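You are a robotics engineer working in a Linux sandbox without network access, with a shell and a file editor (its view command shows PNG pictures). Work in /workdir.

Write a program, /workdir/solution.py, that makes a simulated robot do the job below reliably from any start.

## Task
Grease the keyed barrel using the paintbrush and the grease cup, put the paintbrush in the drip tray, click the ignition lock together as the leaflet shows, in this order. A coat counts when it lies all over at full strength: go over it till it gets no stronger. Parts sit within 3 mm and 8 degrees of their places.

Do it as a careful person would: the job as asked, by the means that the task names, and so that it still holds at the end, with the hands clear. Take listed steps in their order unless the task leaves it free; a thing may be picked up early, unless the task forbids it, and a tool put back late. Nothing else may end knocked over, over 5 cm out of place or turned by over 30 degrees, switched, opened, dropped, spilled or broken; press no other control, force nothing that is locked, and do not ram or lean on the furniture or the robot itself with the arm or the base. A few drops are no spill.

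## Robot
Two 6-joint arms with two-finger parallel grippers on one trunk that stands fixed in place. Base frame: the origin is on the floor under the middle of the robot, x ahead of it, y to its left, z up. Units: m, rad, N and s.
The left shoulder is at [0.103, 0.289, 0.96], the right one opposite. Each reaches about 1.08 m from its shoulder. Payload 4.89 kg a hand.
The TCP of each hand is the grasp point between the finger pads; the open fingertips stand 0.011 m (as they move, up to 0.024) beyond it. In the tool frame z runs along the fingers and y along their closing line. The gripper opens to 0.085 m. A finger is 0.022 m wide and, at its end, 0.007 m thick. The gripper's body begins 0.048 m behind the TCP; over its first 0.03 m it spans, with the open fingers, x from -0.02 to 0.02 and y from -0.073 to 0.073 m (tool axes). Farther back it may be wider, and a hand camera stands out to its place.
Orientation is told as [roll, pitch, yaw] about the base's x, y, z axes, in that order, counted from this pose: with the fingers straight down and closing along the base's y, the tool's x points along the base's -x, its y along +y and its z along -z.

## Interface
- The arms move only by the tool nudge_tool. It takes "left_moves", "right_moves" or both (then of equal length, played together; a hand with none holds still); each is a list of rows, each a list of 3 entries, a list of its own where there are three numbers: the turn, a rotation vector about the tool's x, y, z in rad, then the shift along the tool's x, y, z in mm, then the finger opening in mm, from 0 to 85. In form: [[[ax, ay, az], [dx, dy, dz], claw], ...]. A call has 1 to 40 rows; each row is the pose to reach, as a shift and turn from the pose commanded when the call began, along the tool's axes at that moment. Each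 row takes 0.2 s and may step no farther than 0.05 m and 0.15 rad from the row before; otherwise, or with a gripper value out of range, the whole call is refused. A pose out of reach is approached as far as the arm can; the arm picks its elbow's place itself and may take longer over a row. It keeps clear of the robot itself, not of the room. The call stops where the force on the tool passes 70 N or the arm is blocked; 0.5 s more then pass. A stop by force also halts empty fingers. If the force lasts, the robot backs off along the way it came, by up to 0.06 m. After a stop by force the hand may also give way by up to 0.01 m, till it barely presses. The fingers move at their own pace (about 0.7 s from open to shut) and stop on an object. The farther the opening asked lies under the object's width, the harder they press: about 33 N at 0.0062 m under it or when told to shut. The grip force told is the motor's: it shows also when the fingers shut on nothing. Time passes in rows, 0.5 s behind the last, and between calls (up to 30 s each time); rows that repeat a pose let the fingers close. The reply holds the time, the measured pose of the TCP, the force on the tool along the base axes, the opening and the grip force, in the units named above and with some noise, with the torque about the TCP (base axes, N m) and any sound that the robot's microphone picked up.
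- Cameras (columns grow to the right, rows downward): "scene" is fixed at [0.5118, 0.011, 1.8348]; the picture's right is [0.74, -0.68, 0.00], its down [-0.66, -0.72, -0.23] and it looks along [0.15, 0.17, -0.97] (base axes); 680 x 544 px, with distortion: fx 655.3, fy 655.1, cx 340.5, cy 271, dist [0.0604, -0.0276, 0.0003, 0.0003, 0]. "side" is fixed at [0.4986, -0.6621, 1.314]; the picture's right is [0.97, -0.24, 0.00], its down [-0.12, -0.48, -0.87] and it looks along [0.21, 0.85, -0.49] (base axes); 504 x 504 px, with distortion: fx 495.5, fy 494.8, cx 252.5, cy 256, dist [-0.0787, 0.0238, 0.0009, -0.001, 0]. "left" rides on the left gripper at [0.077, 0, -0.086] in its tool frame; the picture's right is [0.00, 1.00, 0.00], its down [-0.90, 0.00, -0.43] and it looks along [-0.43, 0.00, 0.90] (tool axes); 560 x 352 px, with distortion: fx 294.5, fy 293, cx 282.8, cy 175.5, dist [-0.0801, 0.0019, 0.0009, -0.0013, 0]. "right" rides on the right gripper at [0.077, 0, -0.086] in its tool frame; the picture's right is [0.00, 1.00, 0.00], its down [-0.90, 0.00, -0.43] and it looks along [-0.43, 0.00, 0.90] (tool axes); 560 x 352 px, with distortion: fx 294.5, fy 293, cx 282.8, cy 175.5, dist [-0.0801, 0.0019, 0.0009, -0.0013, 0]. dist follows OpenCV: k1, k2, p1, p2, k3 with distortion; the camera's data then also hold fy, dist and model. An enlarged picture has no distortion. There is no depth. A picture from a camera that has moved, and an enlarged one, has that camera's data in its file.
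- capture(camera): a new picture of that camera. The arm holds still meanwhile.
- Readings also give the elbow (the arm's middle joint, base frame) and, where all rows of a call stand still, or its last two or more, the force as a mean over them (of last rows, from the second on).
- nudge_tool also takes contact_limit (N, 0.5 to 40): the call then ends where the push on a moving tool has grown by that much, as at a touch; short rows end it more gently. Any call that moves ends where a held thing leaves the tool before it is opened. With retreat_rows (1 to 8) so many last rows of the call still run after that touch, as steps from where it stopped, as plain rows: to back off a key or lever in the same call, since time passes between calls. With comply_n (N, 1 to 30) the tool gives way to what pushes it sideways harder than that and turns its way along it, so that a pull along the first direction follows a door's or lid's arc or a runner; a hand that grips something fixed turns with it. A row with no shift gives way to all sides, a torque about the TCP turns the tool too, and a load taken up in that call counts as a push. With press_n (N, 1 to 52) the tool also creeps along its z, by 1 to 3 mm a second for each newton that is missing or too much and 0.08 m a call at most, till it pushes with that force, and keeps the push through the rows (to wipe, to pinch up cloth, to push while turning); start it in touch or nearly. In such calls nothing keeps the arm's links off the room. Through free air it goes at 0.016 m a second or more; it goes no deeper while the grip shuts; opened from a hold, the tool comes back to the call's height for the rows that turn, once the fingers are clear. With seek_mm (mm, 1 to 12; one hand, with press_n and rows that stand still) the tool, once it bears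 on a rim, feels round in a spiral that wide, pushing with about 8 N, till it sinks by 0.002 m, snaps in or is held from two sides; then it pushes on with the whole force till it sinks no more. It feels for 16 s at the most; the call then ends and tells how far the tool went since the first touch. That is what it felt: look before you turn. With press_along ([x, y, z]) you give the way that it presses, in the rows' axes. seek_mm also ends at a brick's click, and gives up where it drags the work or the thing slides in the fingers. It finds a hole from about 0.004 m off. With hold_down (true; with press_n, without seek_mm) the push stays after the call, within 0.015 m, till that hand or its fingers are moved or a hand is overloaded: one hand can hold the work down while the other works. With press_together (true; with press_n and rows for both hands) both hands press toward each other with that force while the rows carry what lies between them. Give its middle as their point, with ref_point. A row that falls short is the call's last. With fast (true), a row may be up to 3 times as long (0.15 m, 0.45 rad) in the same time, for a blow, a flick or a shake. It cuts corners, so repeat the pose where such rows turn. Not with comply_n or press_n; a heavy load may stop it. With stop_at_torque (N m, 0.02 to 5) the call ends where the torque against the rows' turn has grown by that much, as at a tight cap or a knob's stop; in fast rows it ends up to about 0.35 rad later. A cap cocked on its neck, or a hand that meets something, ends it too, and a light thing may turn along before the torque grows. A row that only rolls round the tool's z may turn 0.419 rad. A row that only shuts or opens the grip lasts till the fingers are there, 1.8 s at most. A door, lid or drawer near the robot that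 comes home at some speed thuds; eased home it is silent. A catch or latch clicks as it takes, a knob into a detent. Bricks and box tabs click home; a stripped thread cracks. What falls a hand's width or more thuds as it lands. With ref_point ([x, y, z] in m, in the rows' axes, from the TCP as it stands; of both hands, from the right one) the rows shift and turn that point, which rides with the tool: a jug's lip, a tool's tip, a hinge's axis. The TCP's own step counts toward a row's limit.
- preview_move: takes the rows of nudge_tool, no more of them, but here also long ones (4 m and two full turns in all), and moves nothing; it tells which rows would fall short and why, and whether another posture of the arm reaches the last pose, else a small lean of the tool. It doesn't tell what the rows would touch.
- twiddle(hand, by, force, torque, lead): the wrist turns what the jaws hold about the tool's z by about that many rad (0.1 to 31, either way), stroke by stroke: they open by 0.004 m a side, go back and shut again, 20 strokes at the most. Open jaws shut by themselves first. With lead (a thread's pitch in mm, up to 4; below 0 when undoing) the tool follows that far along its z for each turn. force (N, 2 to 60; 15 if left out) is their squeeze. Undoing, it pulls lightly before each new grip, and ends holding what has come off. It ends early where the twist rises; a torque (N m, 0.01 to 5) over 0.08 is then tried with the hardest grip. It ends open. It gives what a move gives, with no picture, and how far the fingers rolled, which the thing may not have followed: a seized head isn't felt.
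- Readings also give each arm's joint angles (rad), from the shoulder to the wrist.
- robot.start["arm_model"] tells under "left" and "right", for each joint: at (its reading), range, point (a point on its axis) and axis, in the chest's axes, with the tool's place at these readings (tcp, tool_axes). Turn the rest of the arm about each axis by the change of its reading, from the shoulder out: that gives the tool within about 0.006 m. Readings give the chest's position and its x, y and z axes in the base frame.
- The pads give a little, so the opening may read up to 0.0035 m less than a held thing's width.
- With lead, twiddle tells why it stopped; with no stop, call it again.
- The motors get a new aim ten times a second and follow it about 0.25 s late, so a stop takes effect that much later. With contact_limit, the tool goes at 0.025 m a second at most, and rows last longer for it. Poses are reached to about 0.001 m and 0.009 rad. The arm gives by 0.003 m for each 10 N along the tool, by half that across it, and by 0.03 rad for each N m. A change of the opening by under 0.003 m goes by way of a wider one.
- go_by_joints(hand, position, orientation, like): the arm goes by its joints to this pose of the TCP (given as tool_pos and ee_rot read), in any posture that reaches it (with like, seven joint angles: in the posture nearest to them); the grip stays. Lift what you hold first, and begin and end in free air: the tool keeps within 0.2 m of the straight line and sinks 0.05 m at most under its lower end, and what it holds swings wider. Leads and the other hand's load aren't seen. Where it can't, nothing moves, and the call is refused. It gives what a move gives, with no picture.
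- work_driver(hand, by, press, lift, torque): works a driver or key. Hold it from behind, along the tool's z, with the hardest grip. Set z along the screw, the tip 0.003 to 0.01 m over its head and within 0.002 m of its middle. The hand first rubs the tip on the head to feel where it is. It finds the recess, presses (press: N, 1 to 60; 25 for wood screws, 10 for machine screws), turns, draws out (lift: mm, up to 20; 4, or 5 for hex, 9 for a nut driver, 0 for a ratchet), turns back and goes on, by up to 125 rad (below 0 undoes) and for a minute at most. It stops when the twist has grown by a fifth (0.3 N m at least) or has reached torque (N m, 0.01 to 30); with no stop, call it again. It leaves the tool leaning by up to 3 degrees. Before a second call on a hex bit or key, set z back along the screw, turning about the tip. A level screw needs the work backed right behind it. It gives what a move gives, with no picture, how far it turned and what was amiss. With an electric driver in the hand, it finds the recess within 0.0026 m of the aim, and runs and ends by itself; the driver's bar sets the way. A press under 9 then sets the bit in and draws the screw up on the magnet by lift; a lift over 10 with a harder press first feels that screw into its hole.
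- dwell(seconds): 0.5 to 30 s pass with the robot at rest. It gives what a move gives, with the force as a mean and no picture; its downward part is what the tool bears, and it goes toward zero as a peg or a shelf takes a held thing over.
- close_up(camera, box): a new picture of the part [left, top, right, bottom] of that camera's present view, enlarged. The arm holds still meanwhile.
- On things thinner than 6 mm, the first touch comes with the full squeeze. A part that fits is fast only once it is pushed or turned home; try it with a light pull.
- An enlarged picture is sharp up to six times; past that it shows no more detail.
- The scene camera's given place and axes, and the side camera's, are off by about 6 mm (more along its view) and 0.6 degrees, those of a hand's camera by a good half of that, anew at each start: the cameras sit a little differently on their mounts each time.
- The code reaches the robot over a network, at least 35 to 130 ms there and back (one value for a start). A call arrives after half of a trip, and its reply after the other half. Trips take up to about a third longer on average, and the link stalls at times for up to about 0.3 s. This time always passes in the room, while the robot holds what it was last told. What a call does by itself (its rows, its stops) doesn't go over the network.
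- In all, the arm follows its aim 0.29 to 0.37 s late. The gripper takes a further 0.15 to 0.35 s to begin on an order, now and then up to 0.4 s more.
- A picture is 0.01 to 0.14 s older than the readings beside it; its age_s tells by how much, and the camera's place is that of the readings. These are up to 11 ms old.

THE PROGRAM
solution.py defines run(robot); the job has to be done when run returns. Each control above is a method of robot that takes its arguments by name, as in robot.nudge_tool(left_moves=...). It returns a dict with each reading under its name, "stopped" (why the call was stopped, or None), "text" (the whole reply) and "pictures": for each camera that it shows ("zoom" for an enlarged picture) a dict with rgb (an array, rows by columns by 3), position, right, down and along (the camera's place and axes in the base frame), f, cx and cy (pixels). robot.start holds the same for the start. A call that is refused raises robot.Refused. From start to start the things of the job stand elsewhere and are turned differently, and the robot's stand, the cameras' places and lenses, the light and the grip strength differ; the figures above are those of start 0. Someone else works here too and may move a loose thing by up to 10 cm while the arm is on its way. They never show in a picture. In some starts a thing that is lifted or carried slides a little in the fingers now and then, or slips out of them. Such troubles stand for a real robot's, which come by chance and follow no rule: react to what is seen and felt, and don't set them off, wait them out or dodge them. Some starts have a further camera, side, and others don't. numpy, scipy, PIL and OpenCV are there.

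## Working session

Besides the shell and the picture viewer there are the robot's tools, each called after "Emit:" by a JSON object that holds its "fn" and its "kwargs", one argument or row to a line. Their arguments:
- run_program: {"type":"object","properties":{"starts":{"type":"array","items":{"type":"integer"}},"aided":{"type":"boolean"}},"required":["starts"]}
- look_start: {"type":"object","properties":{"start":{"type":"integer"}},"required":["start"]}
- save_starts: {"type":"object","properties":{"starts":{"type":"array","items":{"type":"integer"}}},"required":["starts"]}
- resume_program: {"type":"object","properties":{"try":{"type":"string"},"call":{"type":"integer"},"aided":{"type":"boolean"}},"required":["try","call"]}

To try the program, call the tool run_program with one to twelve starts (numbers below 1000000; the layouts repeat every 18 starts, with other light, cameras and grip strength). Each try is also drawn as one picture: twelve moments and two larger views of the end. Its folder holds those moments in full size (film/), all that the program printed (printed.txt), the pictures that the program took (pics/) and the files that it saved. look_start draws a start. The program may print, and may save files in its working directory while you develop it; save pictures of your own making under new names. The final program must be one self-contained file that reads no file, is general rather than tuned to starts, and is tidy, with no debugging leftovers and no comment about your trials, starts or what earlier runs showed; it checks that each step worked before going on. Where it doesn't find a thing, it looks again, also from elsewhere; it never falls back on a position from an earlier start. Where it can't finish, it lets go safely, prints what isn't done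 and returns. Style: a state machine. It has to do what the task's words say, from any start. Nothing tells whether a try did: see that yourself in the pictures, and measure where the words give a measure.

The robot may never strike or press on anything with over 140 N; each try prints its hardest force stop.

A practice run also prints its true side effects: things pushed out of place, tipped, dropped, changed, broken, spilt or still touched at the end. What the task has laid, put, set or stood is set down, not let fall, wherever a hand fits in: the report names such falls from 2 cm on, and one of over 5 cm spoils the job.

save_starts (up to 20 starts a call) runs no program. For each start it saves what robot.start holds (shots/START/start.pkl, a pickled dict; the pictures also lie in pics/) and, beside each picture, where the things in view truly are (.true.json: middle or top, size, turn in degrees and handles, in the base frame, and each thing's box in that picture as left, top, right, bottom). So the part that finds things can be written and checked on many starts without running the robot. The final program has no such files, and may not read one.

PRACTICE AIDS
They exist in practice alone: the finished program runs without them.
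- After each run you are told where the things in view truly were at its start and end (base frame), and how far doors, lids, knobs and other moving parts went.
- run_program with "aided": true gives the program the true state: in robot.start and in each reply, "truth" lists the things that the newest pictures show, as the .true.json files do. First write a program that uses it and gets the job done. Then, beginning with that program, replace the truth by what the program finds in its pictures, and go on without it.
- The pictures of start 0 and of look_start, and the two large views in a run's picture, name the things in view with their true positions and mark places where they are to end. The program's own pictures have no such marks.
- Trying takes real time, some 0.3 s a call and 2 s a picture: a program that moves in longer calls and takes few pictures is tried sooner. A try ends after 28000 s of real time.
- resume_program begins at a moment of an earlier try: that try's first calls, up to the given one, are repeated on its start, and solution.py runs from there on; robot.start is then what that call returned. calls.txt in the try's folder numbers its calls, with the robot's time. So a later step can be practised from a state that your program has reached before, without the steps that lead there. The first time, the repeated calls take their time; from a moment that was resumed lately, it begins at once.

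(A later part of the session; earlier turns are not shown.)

View /workdir/tmp/a.png

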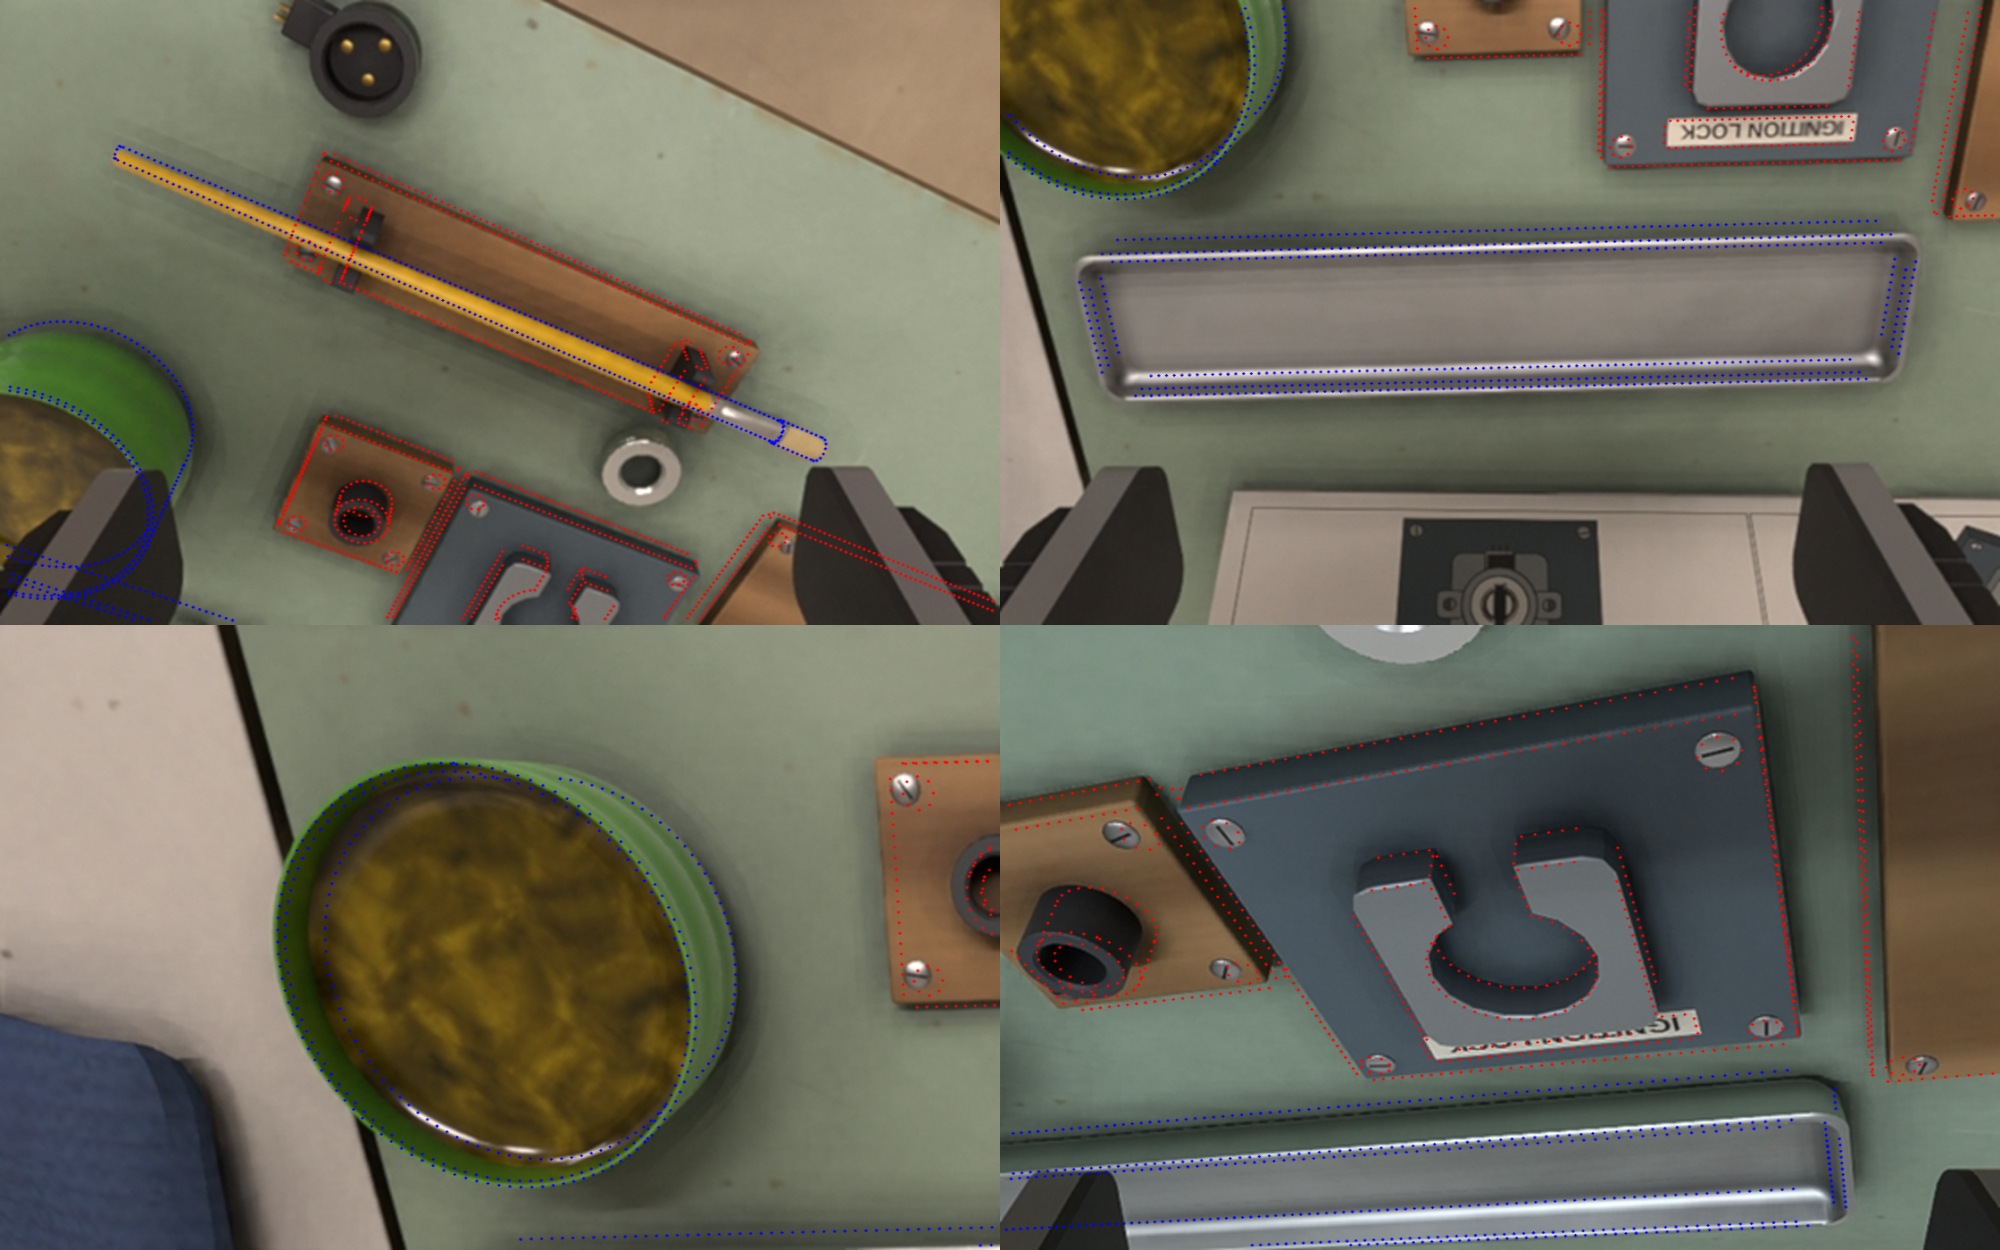

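```bash
cd /workdir; ls; wc -l src/*.py tools/*.py
```

```text
data
pics
runs
shots
solution.py
src
start0
tmp
tools
   93 src/00_head.py
  147 src/10_arm.py
  109 src/20_shapes.py
   36 src/30_models.py
  175 src/40_vision.py
   50 src/45_rig.py
   80 tools/base.py
   16 tools/coat.py
   58 tools/collect.py
   44 tools/dev.py
   10 tools/ds.py
   15 tools/e1.py
   32 tools/e2.py
   30 tools/e3.py
   31 tools/e4.py
   40 tools/e5.py
   42 tools/e6.py
   13 tools/e7.py
   74 tools/lib.py
   14 tools/mont.py
   17 tools/rect.py
    7 tools/strip.py
 1133 total
```

```bash
cd /workdir; cat src/00_head.py src/10_arm.py src/20_shapes.py
```

```text
"""Grease the keyed barrel, lay the brush in the drip tray, click the ignition lock together.

Lengths are in mm, angles in rad, and poses are 4 x 4 matrices in the base frame.
"""
import itertools
from dataclasses import dataclass
from functools import cached_property

import cv2
import numpy as np
from scipy import ndimage
from scipy.spatial.transform import Rotation

DEG = np.pi / 180
UP = np.array([0.0, 0.0, 1.0])


class Trouble(Exception):
    """A step did not work out."""


# ---------------------------------------------------------------- geometry

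def unit(v):
    v = np.asarray(v, float)
    return v / np.maximum(np.linalg.norm(v, axis=-1, keepdims=True), 1e-12)


def norm(v):
    return float(np.linalg.norm(v))


def wrap(angle):
    return (angle + np.pi) % (2 * np.pi) - np.pi


def turn(vector):
    return cv2.Rodrigues(np.asarray(vector, float))[0]


def turn_vector(R):
    return Rotation.from_matrix(R[:3, :3]).as_rotvec()


def spin(angle):
    return turn(UP * angle)


def swing(a, b):
    """The shortest rotation that takes direction a to direction b."""
    return turn(unit(np.cross(a, b)) * angle_between(a, b))


def angle_between(a, b):
    return float(np.arctan2(norm(np.cross(a, b)), np.dot(a, b)))


def level(angle):
    return np.array([np.cos(angle), np.sin(angle), 0.0])


def bearing(v):
    return float(np.arctan2(v[1], v[0]))


def frame(position=(0, 0, 0), R=np.eye(3)):
    T = np.eye(4)
    T[:3, :3], T[:3, 3] = R, position
    return T


def inverse(T):
    return frame(-T[:3, :3].T @ T[:3, 3], T[:3, :3].T)


def carry(T, points):
    return np.asarray(points, float) @ T[:3, :3].T + T[:3, 3]


def shifted(T, offset):
    return frame(T[:3, 3] + offset, T[:3, :3])


def nudged(T, step):
    """T turned about its own origin by step[3:] and shifted by step[:3]."""
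    return frame(T[:3, 3] + step[:3], turn(step[3:]) @ T[:3, :3])


def difference(T, start):
    """The step that nudges start onto T."""
    return np.r_[T[:3, 3] - start[:3, 3], turn_vector(T[:3, :3] @ start[:3, :3].T)]


# ---------------------------------------------------------------- arms

FINGERS_DOWN = np.diag([-1.0, 1.0, -1.0])
ROLL_RANGE = 166 * DEG
REACH_SPARE = 9.0


def tip_length(opening):
    """How far the fingertips stand beyond the TCP."""
    return np.interp(opening, [0, 15, 30, 50, 68, 85], [24.0, 24.1, 23.5, 20.9, 16.9, 10.9])


def hand_axes(yaw, lean=0.0, towards=0.0):
    """Fingers down at this yaw, then swung by lean so that they point towards a bearing."""
    return turn(level(towards - np.pi / 2) * lean) @ spin(yaw) @ FINGERS_DOWN


class Arm:
    """One arm: its readings, its reach and its moves."""

    def __init__(self, rig, side):
        self.rig, self.side = rig, side
        model = rig.robot.start["arm_model"][side]
        joints = 1000 * np.array(model["point"])
        across = np.array(model["axis"][1])
        self.shoulder = joints[0] + 1000 * np.array(rig.readings["chest position"])
        self.offset = float((joints[6] - joints[0]) @ across)
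        flat = joints - np.outer(joints @ across, across)
        self.span = norm(flat[3] - flat[1]) + norm(flat[4] - flat[3])
        wrist = joints[5] + across * ((joints[6] - joints[5]) @ across)
        self.wrist_link = abs(float((joints[6] - joints[5]) @ model["axis"][5]))
        self.hand_length = float((1000 * np.array(model["tcp"]) - wrist) @ model["tool_axes"][2])
        self.aim = self.pose
        self.jaw = min(85.0, self.opening)

    def reading(self, name):
        return np.array(self.rig.readings[f"{self.side}_{name}"], float)

    @property
    def pose(self):
        axes = Rotation.from_euler("xyz", self.reading("ee_rot")).as_matrix() @ FINGERS_DOWN
        return frame(1000 * self.reading("tool_pos"), axes)

    @property
    def opening(self):
        return 1000 * float(self.reading("gripper_width"))

    @property
    def force(self):
        return self.reading("ft_force")

    def posture(self, T):
        """Spare reach, wrist roll and the bearing of the arm's plane at this pose."""
        along = T[:3, 2]
        wrist = T[:3, 3] - self.hand_length * along - self.shoulder
        heading = bearing(wrist) - np.arcsin(np.clip(self.offset / norm(wrist[:2]), -1, 1))
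        across = level(heading + np.pi / 2)
        link = unit(np.cross(along, across))
        stretch = norm(wrist - self.wrist_link * link - self.offset * across)
        roll = np.arctan2(-T[:3, 1] @ link, -T[:3, 0] @ link)
        return min(self.span - stretch, stretch - 220), roll, heading

    def reaches(self, T, spare=REACH_SPARE):
        left, roll, _ = self.posture(T)
        return left > spare and abs(roll) < ROLL_RANGE

    def heading(self, point):
        return self.posture(frame(point, FINGERS_DOWN))[2]

    def split(self, T):
        """Position, lean vector and a yaw that is unwrapped as the wrist can take it."""
        lean = swing(-UP, T[:3, 2])
        yaw = bearing(-(lean.T @ T[:3, 0]))
        _, roll, heading = self.posture(T)
        return np.r_[T[:3, 3], turn_vector(lean), heading + roll + wrap(yaw - heading - roll)]

    @staticmethod
    def join(v):
        return frame(v[:3], turn(v[3:6]) @ spin(v[6]) @ FINGERS_DOWN)

    def steps(self, way, step, speed=1.0):
        """Poses, a row apart, from the present aim through the poses of the way."""
        poses, last = [], self.split(self.aim)
        for goal in map(self.split, way):
            change = goal - last
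            count = max(norm(change[:3]) / step, (norm(change[3:6]) + abs(change[6])) / 0.14 / speed)
            count = max(1, int(np.ceil(count)))
            poses += [self.join(last + change * k / count) for k in range(1, count + 1)]
            last = goal
        return poses

    def rows(self, poses):
        local = [inverse(self.aim) @ T for T in poses]
        return [[turn_vector(T).tolist(), T[:3, 3].tolist(), float(self.jaw)] for T in local]

    def play(self, poses, **options):
        """Runs the poses as rows; returns the last reply."""
        for first in range(0, len(poses), 40):
            batch = poses[first:first + 40]
            reply = self.rig.call("nudge_tool", **{self.side + "_moves": self.rows(batch)}, **options)
            error = difference(self.pose, batch[-1])
            free = not reply["stopped"] and not {"press_n", "comply_n"} & set(options)
            if free and norm(error[:3]) < 3 and norm(error[3:]) < 0.02:
                self.aim = nudged(batch[-1], 0.25 * error)
            else:
                self.aim = self.pose
            if reply["stopped"]:
                break
        return reply

    def move(self, *way, step=48.0, **options):
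        speed = 2.8 if options.get("fast") else 1.0
        return self.play(self.steps(way, step * speed, speed), **options)

    def settle(self, goal, within=0.6, tries=3):
        """Small corrections until the measured pose is near the goal; returns what is left."""
        for _ in range(tries):
            error = difference(goal, self.pose)
            if norm(error[:3]) < within:
                break
            self.play([nudged(self.aim, 0.8 * error)])
        return norm(difference(goal, self.pose)[:3])

    def set_jaw(self, opening):
        self.jaw = opening
        return self.play([self.aim])

    def raised(self, T, height):
        """The pose lifted to this height, drawn towards the shoulder as far as the reach needs."""
        high = shifted(T, UP * max(0.0, height - T[2, 3]))
        inward = -level(bearing(T[:3, 3] - self.shoulder))
        for _ in range(30):
            if self.posture(high)[0] > REACH_SPARE / 2:
                break
            high = shifted(high, 5 * inward)
        return high

    def travel(self, goal, height, **options):
        """Up to the given TCP height, across and down to the goal."""
        start, end = self.raised(self.aim, height), self.raised(goal, height)
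        way = [start] if start[2, 3] > self.aim[2, 3] + 3 else []
        way += [end] if end[2, 3] > goal[2, 3] + 3 else []
        poses = [self.raised(T, 0) for T in self.steps(way + [goal], 48.0 * (2.8 if options.get("fast") else 1),
                                                       2.8 if options.get("fast") else 1)]
        return self.play(poses + [goal], **options)


# ---------------------------------------------------------------- shapes

def line_samples(a, b, pitch, trim=0.0):
    """Points and tangents along a straight edge."""
    a, b = np.asarray(a, float), np.asarray(b, float)
    length = norm(b - a) - 2 * trim
    count = max(0, int(round(length / pitch)))
    along = trim + (np.arange(count) + 0.5) * length / max(count, 1)
    return np.hstack([a + np.outer(along, unit(b - a)), np.tile(unit(b - a), (count, 1))])


@dataclass
class Round:
    """An upright cylinder, or a cone if it has another radius at its top."""
    radius: float
    low: float
    high: float
    top: float = None
    at: tuple = (0.0, 0.0)

    def radius_at(self, z):
        return np.interp(z, [self.low, self.high], [self.radius, self.top or self.radius])

    def distance(self, p):
        across = np.hypot(p[..., 0] - self.at[0], p[..., 1] - self.at[1]) - self.radius_at(p[..., 2])
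        return np.maximum(across, np.maximum(self.low - p[..., 2], p[..., 2] - self.high))

    def edges(self, pitch):
        samples = []
        for z in {self.low, self.high}:
            r = self.radius_at(z)
            angles = np.linspace(0, 2 * np.pi, 2 * max(4, int(np.pi * r / pitch)), endpoint=False)
            c, s = np.cos(angles), np.sin(angles)
            samples.append(np.c_[self.at[0] + r * c, self.at[1] + r * s, z + 0 * c, -s, c, 0 * c])
        return np.vstack(samples)

    def flanks(self, eye, pitch):
        """The two lines at which the wall turns away from the eye."""
        foot = np.array([*self.at, 0.0])
        half = np.arccos(min(1.0, self.radius / norm((eye - foot)[:2])))
        ways = [level(bearing(eye - foot) + sign * half) for sign in (1, -1)]
        ends = [[foot + self.radius_at(z) * way + z * UP for z in (self.low, self.high)] for way in ways]
        return np.vstack([line_samples(a, b, pitch) for a, b in ends])

    def bounds(self):
        r = max(self.radius, self.top or 0)
        return [self.at[0] - r, self.at[1] - r, self.low], [self.at[0] + r, self.at[1] + r, self.high]


@dataclass
class Block:
    """A box between pairs of x, y and z; its corners are rounded by so much."""
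    x: tuple
    y: tuple
    z: tuple
    rounded: float = 0.5

    def bounds(self):
        return np.transpose([self.x, self.y, self.z])

    def distance(self, p):
        low, high = self.bounds()
        return np.maximum(low - p, p - high).max(axis=-1)

    def edges(self, pitch):
        corners = np.array(list(itertools.product(self.x, self.y, self.z)), float)
        return np.vstack([line_samples(a, b, pitch, self.rounded)
                          for a, b in itertools.combinations(np.unique(corners, axis=0), 2)
                          if np.count_nonzero(a - b) == 1])

    def flanks(self, eye, pitch):
        return np.zeros((0, 6))


class Shape:
    """A body made of solids less hollows, with marks drawn on it."""
    SIGHT = np.geomspace(1.0, 70.0, 22)[:, None, None]

    def __init__(self, solids, hollows=(), marks=(), pitch=1.3):
        self.solids, self.hollows, self.marks, self.pitch = solids, hollows, marks, pitch
        samples = np.vstack([piece.edges(pitch) for piece in (*solids, *hollows)])
        self.samples = np.vstack([samples[self.on_corner(samples)]] + [m.edges(pitch) for m in marks])
        corners = np.vstack([piece.bounds() for piece in solids])
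        self.low, self.high = corners.min(axis=0), corners.max(axis=0)

    def distance(self, points):
        """About how far the points lie outside the body."""
        d = np.min([piece.distance(points) for piece in self.solids], axis=0)
        return np.max([d] + [-piece.distance(points) for piece in self.hollows], axis=0)

    def on_corner(self, samples):
        first = unit(np.cross(samples[:, 3:], np.where(abs(samples[:, 5:]) > 0.5, level(0), UP)))
        second = np.cross(samples[:, 3:], first)
        angles = (np.arange(16) + 0.5)[:, None, None] * np.pi / 8
        around = samples[:, :3] + 0.3 * (np.cos(angles) * first + np.sin(angles) * second)
        return ~np.isin(np.sum(self.distance(around) < 0, axis=0), (0, 8, 16))

    def hides(self, points, eye):
        return self.distance(points + self.SIGHT * unit(eye - points)).min(axis=0) < -0.2

    def outline(self, eye):
        """Points and tangents of the edges that show from this place in the body's frame."""
        samples = np.vstack([self.samples] + [piece.flanks(eye, self.pitch) for piece in self.solids])
        sight = unit(eye - samples[:, :3])
        broadside = np.abs(np.sum(sight * samples[:, 3:], axis=1)) < 0.95
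        samples = samples[broadside & ~self.hides(samples[:, :3], eye)]
        return samples[:, :3], samples[:, 3:]
```

```bash
cd /workdir; cat src/30_models.py src/40_vision.py src/45_rig.py
```

```text
def screws(x, y, z, middle=(0, 0)):
    return [Round(3.6, z, z, at=(middle[0] + a * x, middle[1] + b * y)) for a in (1, -1) for b in (1, -1)]


# The fixtures, in the frame of the nest: its origin lies on the bench under the pocket.
SOCKET = (-19.0, -85.0)
NEST = Shape([Block((-46.4, 46.5), (-52.5, 52.5), (0.6, 9.7), 2), Block((-27.2, 25.5), (-25.4, 25.4), (9.7, 18), 5)],
             [Round(16.9, 9.7, 18), Block((-27.2, 0), (-8, 8), (9.7, 18))],
             [Block((31, 40.3), (-31.5, 31.5), (10.3, 10.3))] + screws(39.5, 46, 10.4), pitch=2.0)
STATION = Shape([*NEST.solids,
                 Block((-80, 68), (68, 237), (0, 8), 2),
                 Block((-47, 9), (-113, -57), (0, 8), 2), Round(10.5, 8, 20, at=SOCKET),
                 Block((-145, -105), (-150, 18), (0, 8), 2),
                 Block((-137, -113), (-8.5, -0.5), (8, 28), 2), Block((-137, -113), (-136.5, -128.5), (8, 28), 2),
                 Block((50, 300), (268, 430), (0, 8), 2)],
                [*NEST.hollows, Round(7, 8, 20, at=SOCKET)],
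                [*NEST.marks, *screws(67.5, 78, 8.3, (-6, 152.5)), *screws(21.5, 21.5, 8.3, SOCKET),
                 *screws(13.5, 77.5, 8.3, (-125, -66))], pitch=2.5)

# The loose things, each standing on the origin, turned as it is to end.
BASE = Shape([Round(16.2, 0.5, 24), Block((-27.3, -14), (-6.8, 6.8), (1.5, 11.8), 1.5)],
             [Round(11.5, 14, 23), Round(11.5, 23, 24, top=12.5)])
ROTOR = Shape([Round(10, 0, 1.5, top=11), Round(11, 1.5, 18)], [Round(6.5, 14, 17), Round(6.5, 17, 18, top=7.5)],
              [Round(11, 5, 5)])
RING = Shape([Round(14, 0, 8)], [Round(11.5, 0, 7.2), Round(11.5, 7.2, 8, top=12.3)])
HOUSING = Shape([Round(19.6, 0, 17.5), Round(12.2, 17.5, 42), Block((-7, 7), (-32, 32), (11, 13.5), 3)],
                [Round(16.8, 0, 13), Round(7.2, 13, 41), Round(7.2, 41, 42, top=8.2),
                 Round(3.2, 11, 13.5, at=(0, 26)), Round(3.2, 11, 13.5, at=(0, -26))])
CAP = Shape([Round(15.1, 0, 11)], [Round(12.6, 0, 8), Round(8.1, 8, 9.8), Round(8.1, 9.8, 11, top=9.3)])
BARREL = Shape([Round(6.5, 2.3, 29.2), Round(7.55, 29.2, 33.2), Block((-11.2, 11.2), (-3.1, 3.1), (37, 58.5), 4)],
               marks=[Round(7.55, 32, 32)])
CUP = Shape([Round(42, 0, 52, top=44.5)], [Round(42, 38, 52, top=43)], pitch=2.5)
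TRAY = Shape([Block((-29, 29), (-149, 149), (0, 14), 9)], [Block((-26, 26), (-146, 146), (4, 14), 9)], pitch=3.0)
BRUSH = Shape([Round(4.5, 0, 18), Round(4, 18, 48), Round(4, 48, 261, top=2.2)], pitch=2.0)


# ---------------------------------------------------------------- pictures

def camera_pose(picture):
    return frame(1000 * np.array(picture["position"]),
                 np.transpose([picture["right"], picture["down"], picture["along"]]))


def sample(image, pixels):
    flat = np.asarray(pixels, np.float32).reshape(len(pixels), -1, 2)
    values = cv2.remap(image, flat, None, cv2.INTER_LINEAR, borderMode=cv2.BORDER_REPLICATE)
    return values.reshape(*pixels.shape[:-1], -1)


class View:
    """An undistorted picture and the pose of its camera."""

    def __init__(self, picture, pose, distance):
        self.pose, self.f = pose, picture["f"]
        self.shrink = min(1.0, distance / self.f / 0.6)
        self.centre = np.array([picture["cx"], picture["cy"]])
        self.rgb = np.asarray(picture["rgb"], np.float32)
        self.size = np.array(self.rgb.shape[1::-1])
        self.tone = cv2.GaussianBlur(np.log(self.rgb + 25), (0, 0), 0.9)

    @property
    def eye(self):
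        return self.pose[:3, 3]

    @cached_property
    def grain(self):
        """The direction of the edges, as a vector at twice its angle that saturates with contrast."""
        tone = cv2.resize(self.tone, None, fx=self.shrink, fy=self.shrink, interpolation=cv2.INTER_AREA)
        gx, gy = (cv2.Sobel(tone, -1, dx, 1 - dx, scale=1 / 8) for dx in (1, 0))
        xx, yy, xy = (np.sum(a * b, axis=2) for a, b in ((gx, gx), (gy, gy), (gx, gy)))
        return cv2.GaussianBlur(np.dstack([xx - yy, 2 * xy]) / (xx + yy + 0.05 ** 2)[..., None], (0, 0), 0.8)

    def on_level(self, pixels, height):
        """Where the rays through these pixels meet a level plane."""
        flat = (np.asarray(pixels, float) - self.centre) / self.f
        rays = np.concatenate([flat, np.ones_like(flat[..., :1])], axis=-1) @ self.pose[:3, :3].T
        return self.eye + rays * (height - self.eye[2]) / rays[..., 2:]

    def project(self, points):
        local = carry(inverse(self.pose), points)
        return self.centre + self.f * local[..., :2] / np.maximum(local[..., 2:], 1.0)

    def shows(self, points, margin=3):
        pixels = self.project(points)
        return np.all((pixels > margin) & (pixels < self.size - margin), axis=-1)

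    def colours(self, points):
        return sample(self.rgb, self.project(points))

    def edges(self, shape, pose, screens=()):
        """The shape's edge points in this picture, and the ways across the edges."""
        points, tangents = shape.outline(carry(inverse(pose), self.eye))
        points, tangents = carry(pose, points), tangents @ pose[:3, :3].T
        seen = self.shows(points)
        for screen, place in screens:
            seen &= ~screen.hides(carry(inverse(place), points), carry(inverse(place), self.eye))
        return points[seen], unit(np.cross(tangents, points - self.eye))[seen]

    def search(self, shape, pose, radius, screens=()):
        """The pose slid level, by up to the radius, to where its edges agree best; and that score."""
        points, across = self.edges(shape, pose, screens)
        if len(points) < 10:
            return pose, 0.0
        pixels = self.project(points)
        normal = unit(self.project(points + 0.1 * across) - pixels)
        cells = np.round((pixels + 0.5) * self.shrink - 0.5).astype(int)
        low, size = cells.min(axis=0), np.ptp(cells, axis=0) + 1
        template = np.zeros((size[1], size[0], 2), np.float32)
        np.add.at(template, tuple((cells - low).T[::-1]), np.c_[2 * normal[:, 0] ** 2 - 1, 2 * normal.prod(axis=1)])
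        middle = points.mean(axis=0)
        room = int(radius * self.shrink * self.f / norm(middle - self.eye)) + 1
        window = cv2.warpAffine(self.grain, np.c_[np.eye(2), room - low], tuple(map(int, size + 2 * room)))
        scores = cv2.matchTemplate(window, template, cv2.TM_CCORR) / len(points)
        _, best, _, cell = cv2.minMaxLoc(scores)
        moved = self.on_level(self.project(middle) + (np.array(cell) - room) / self.shrink, middle[2])
        return shifted(pose, moved - middle), best

    def match(self, shape, pose, reach, screens=()):
        """For each edge point: the way across, how far off a picture edge lies, and its weight."""
        points, across = self.edges(shape, pose, screens)
        if len(points) == 0:
            return points, across, np.zeros(0), np.zeros(0)
        pixel = norm(points[0] - self.eye) / self.f
        step = max(0.5 * pixel, reach / 24)
        offsets = step * np.arange(-int(reach / step) - 2, int(reach / step) + 3)
        lines = points[:, None] + offsets[:, None] * across[:, None]
        along = unit(np.cross(across, points - self.eye))[:, None] * max(pixel, 0.3)
        tone = sum(sample(self.tone, self.project(lines + k * along)) for k in (-1, 0, 1)) / 3
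        slope = np.linalg.norm(tone[:, 2:] - tone[:, :-2], axis=2) * max(pixel, step) / (2 * step)
        left, middle, right = slope[:, :-2], slope[:, 1:-1], slope[:, 2:]
        strength = np.where((middle >= left) & (middle > right), middle / (middle + 0.06), 0)
        best = np.argmax(strength * np.exp(-1.5 * (offsets[2:-2] / reach) ** 2), axis=1)
        a, b, c, weight = (v[np.arange(len(best)), best] for v in (left, middle, right, strength))
        found = offsets[2:-2][best] + 0.5 * step * (c - a) / np.maximum(2 * b - a - c, 1e-6)
        return points, across, np.where(weight > 0, found, 0), weight ** 2


def overhead(views, low, high, height, scale):
    """One view straight down, between two corners of a level, from views that share their eye."""
    eye = views[0].eye
    xs, ys = np.arange(low[0], high[0], 1 / scale), np.arange(high[1], low[1], -1 / scale)
    ground = np.dstack([*np.meshgrid(xs, ys), np.full((len(ys), len(xs)), height)])
    total, weight = 0.0, 1e-6
    for view in views:
        pixels = view.project(ground)
        inside = np.minimum(pixels, view.size - 1 - pixels).min(axis=2, keepdims=True)
        share = np.clip(inside, 1e-2, 40) ** 2 * view.f ** 4
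        total, weight = total + share * sample(view.rgb, pixels), weight + share
    picture = dict(rgb=total / weight, f=scale * (eye[2] - height),
                   cx=scale * (eye[0] - xs[0]), cy=scale * (ys[0] - eye[1]))
    return View(picture, frame(eye, np.diag([1.0, -1.0, -1.0])), eye[2] - height)


def solve(jacobian, offsets, weights, scale, prior, pull):
    """A robust least-squares step that is drawn towards pull with the prior's stiffness."""
    errors = np.zeros(len(offsets))
    for _ in range(5):
        w = weights / (1 + (errors / scale) ** 2) / max(scale, 0.3) ** 2 / 8
        step = np.linalg.solve(jacobian.T @ (w[:, None] * jacobian) + prior,
                               jacobian.T @ (w * offsets) + prior @ pull)
        errors = offsets - jacobian @ step
    return step


def agreement(offsets, weights, reach):
    return float(np.mean(np.sqrt(weights) * np.exp(-(offsets / (0.6 * reach)) ** 2)))


def stiffness(shift, tilt, yaw, height=None):
    """The prior of a pose that is known to within these spreads."""
    return np.diag(np.array([shift, shift, height or shift, tilt, tilt, yaw], float) ** -2.0)


def fit(shape, guess, views, prior, reaches=(4, 3, 2, 1.3, 0.8, 0.6), screens=()):
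    """Moves the shape onto the edges in the pictures; returns its pose and how well it agrees."""
    pose = guess
    for reach in reaches:
        found = [view.match(shape, pose, reach, screens) for view in views]
        points, across, offsets, weights = (np.concatenate(column) for column in zip(*found))
        if len(points) < 10:
            return guess, 0.0
        jacobian = np.hstack([across, np.cross(points - pose[:3, 3], across)])
        step = solve(jacobian, offsets, weights, 0.35 * reach, prior, difference(guess, pose))
        pose = nudged(pose, step)
    return pose, agreement(offsets - jacobian @ step, weights, reach)


def calibrate(views, told, guess):
    """A hand camera's true mount and the nest's pose, from views of it at several hand poses."""
    hands = [view.pose @ inverse(told) for view in views]
    seen = [fit(NEST, view.search(NEST, guess, 20)[0], [view], stiffness(5, 0.005, 0.03))[0] for view in views]
    prior = np.diag(np.r_[np.diag(stiffness(3.5, 0.006, 0.006)), np.diag(stiffness(20, 0.0003, 0.1))])
    mount, nest = told, guess
    for reach in (2.0, 2.0, 1.3, 1.0, 0.8, 0.6, 0.6):
        found = []
        for view, hand, pose in zip(views, hands, seen):
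            points, across, offsets, weights = view.match(NEST, pose, reach)
            expected = carry(view.pose @ inverse(hand @ mount) @ nest @ inverse(pose), points)
            of_mount = np.hstack([across @ hand[:3, :3], np.cross(points - view.eye, across) @ hand[:3, :3]])
            of_nest = np.hstack([across, np.cross(points - pose[:3, 3], across)])
            offsets = offsets + np.sum((points - expected) * across, axis=1)
            found.append((np.hstack([-of_mount, of_nest]), offsets, weights))
        jacobian, offsets, weights = (np.concatenate(column) for column in zip(*found))
        step = solve(jacobian, offsets, weights, 0.35 * reach, prior,
                     np.r_[difference(told, mount), difference(guess, nest)])
        mount, nest = nudged(mount, step[:6]), nudged(nest, step[6:])
        if reach < 2:
            seen = [view.pose @ inverse(hand @ mount) @ nest for view, hand in zip(views, hands)]
    return mount, nest, agreement(offsets - jacobian @ step, weights, reach)


class Camera:
    """A fixed camera or a hand's camera, used through enlarged pictures."""

    def __init__(self, rig, name, arm=None):
        self.rig, self.name, self.arm = rig, name, arm
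        self.lens = rig.robot.start["pictures"][name]
        self.mount = inverse(self.carrier) @ camera_pose(self.lens)

    @property
    def carrier(self):
        return self.arm.pose if self.arm else np.eye(4)

    def hand_pose(self, point, distance, axes):
        """The hand pose with these axes that has the point straight ahead of the camera."""
        return frame(point - axes @ carry(self.mount, [0, 0, distance]), axes)

    def look(self, point, half):
        """A view of what lies within half of the point."""
        local = carry(inverse(self.carrier @ self.mount), point)
        flat = local[:2] / max(local[2], 1.0)
        k1, k2 = self.lens.get("dist", (0, 0))[:2]
        r2 = min(flat @ flat, 1.2)
        middle = [self.lens["cx"], self.lens["cy"]] + self.lens["f"] * flat * (1 + k1 * r2 + k2 * r2 ** 2)
        size = np.array(self.lens["rgb"].shape[1::-1])
        extent = np.clip(half * self.lens["f"] / max(local[2], 1.0) / size[1], 1 / 12, 1 / 2) * size
        middle = np.clip(middle, extent, size - extent)
        box = [int(round(v)) for v in np.r_[middle - extent, middle + extent]]
        picture = self.rig.call("close_up", camera=self.name, box=box)["pictures"]["zoom"]
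        return View(picture, self.carrier @ self.mount, norm(local))


class Rig:
    """The robot with its newest readings, its arms and its cameras."""

    def __init__(self, robot):
        self.robot, self.readings = robot, dict(robot.start)
        self.left, self.right = Arm(self, "left"), Arm(self, "right")
        for arm in (self.left, self.right):
            arm.camera = Camera(self, arm.side, arm)
        self.scene = Camera(self, "scene")

    def call(self, name, **arguments):
        try:
            reply = getattr(self.robot, name)(**arguments)
        except self.robot.Refused as refusal:
            raise Trouble(f"{name} was refused: {refusal}") from refusal
        self.readings.update(reply)
        return reply
```

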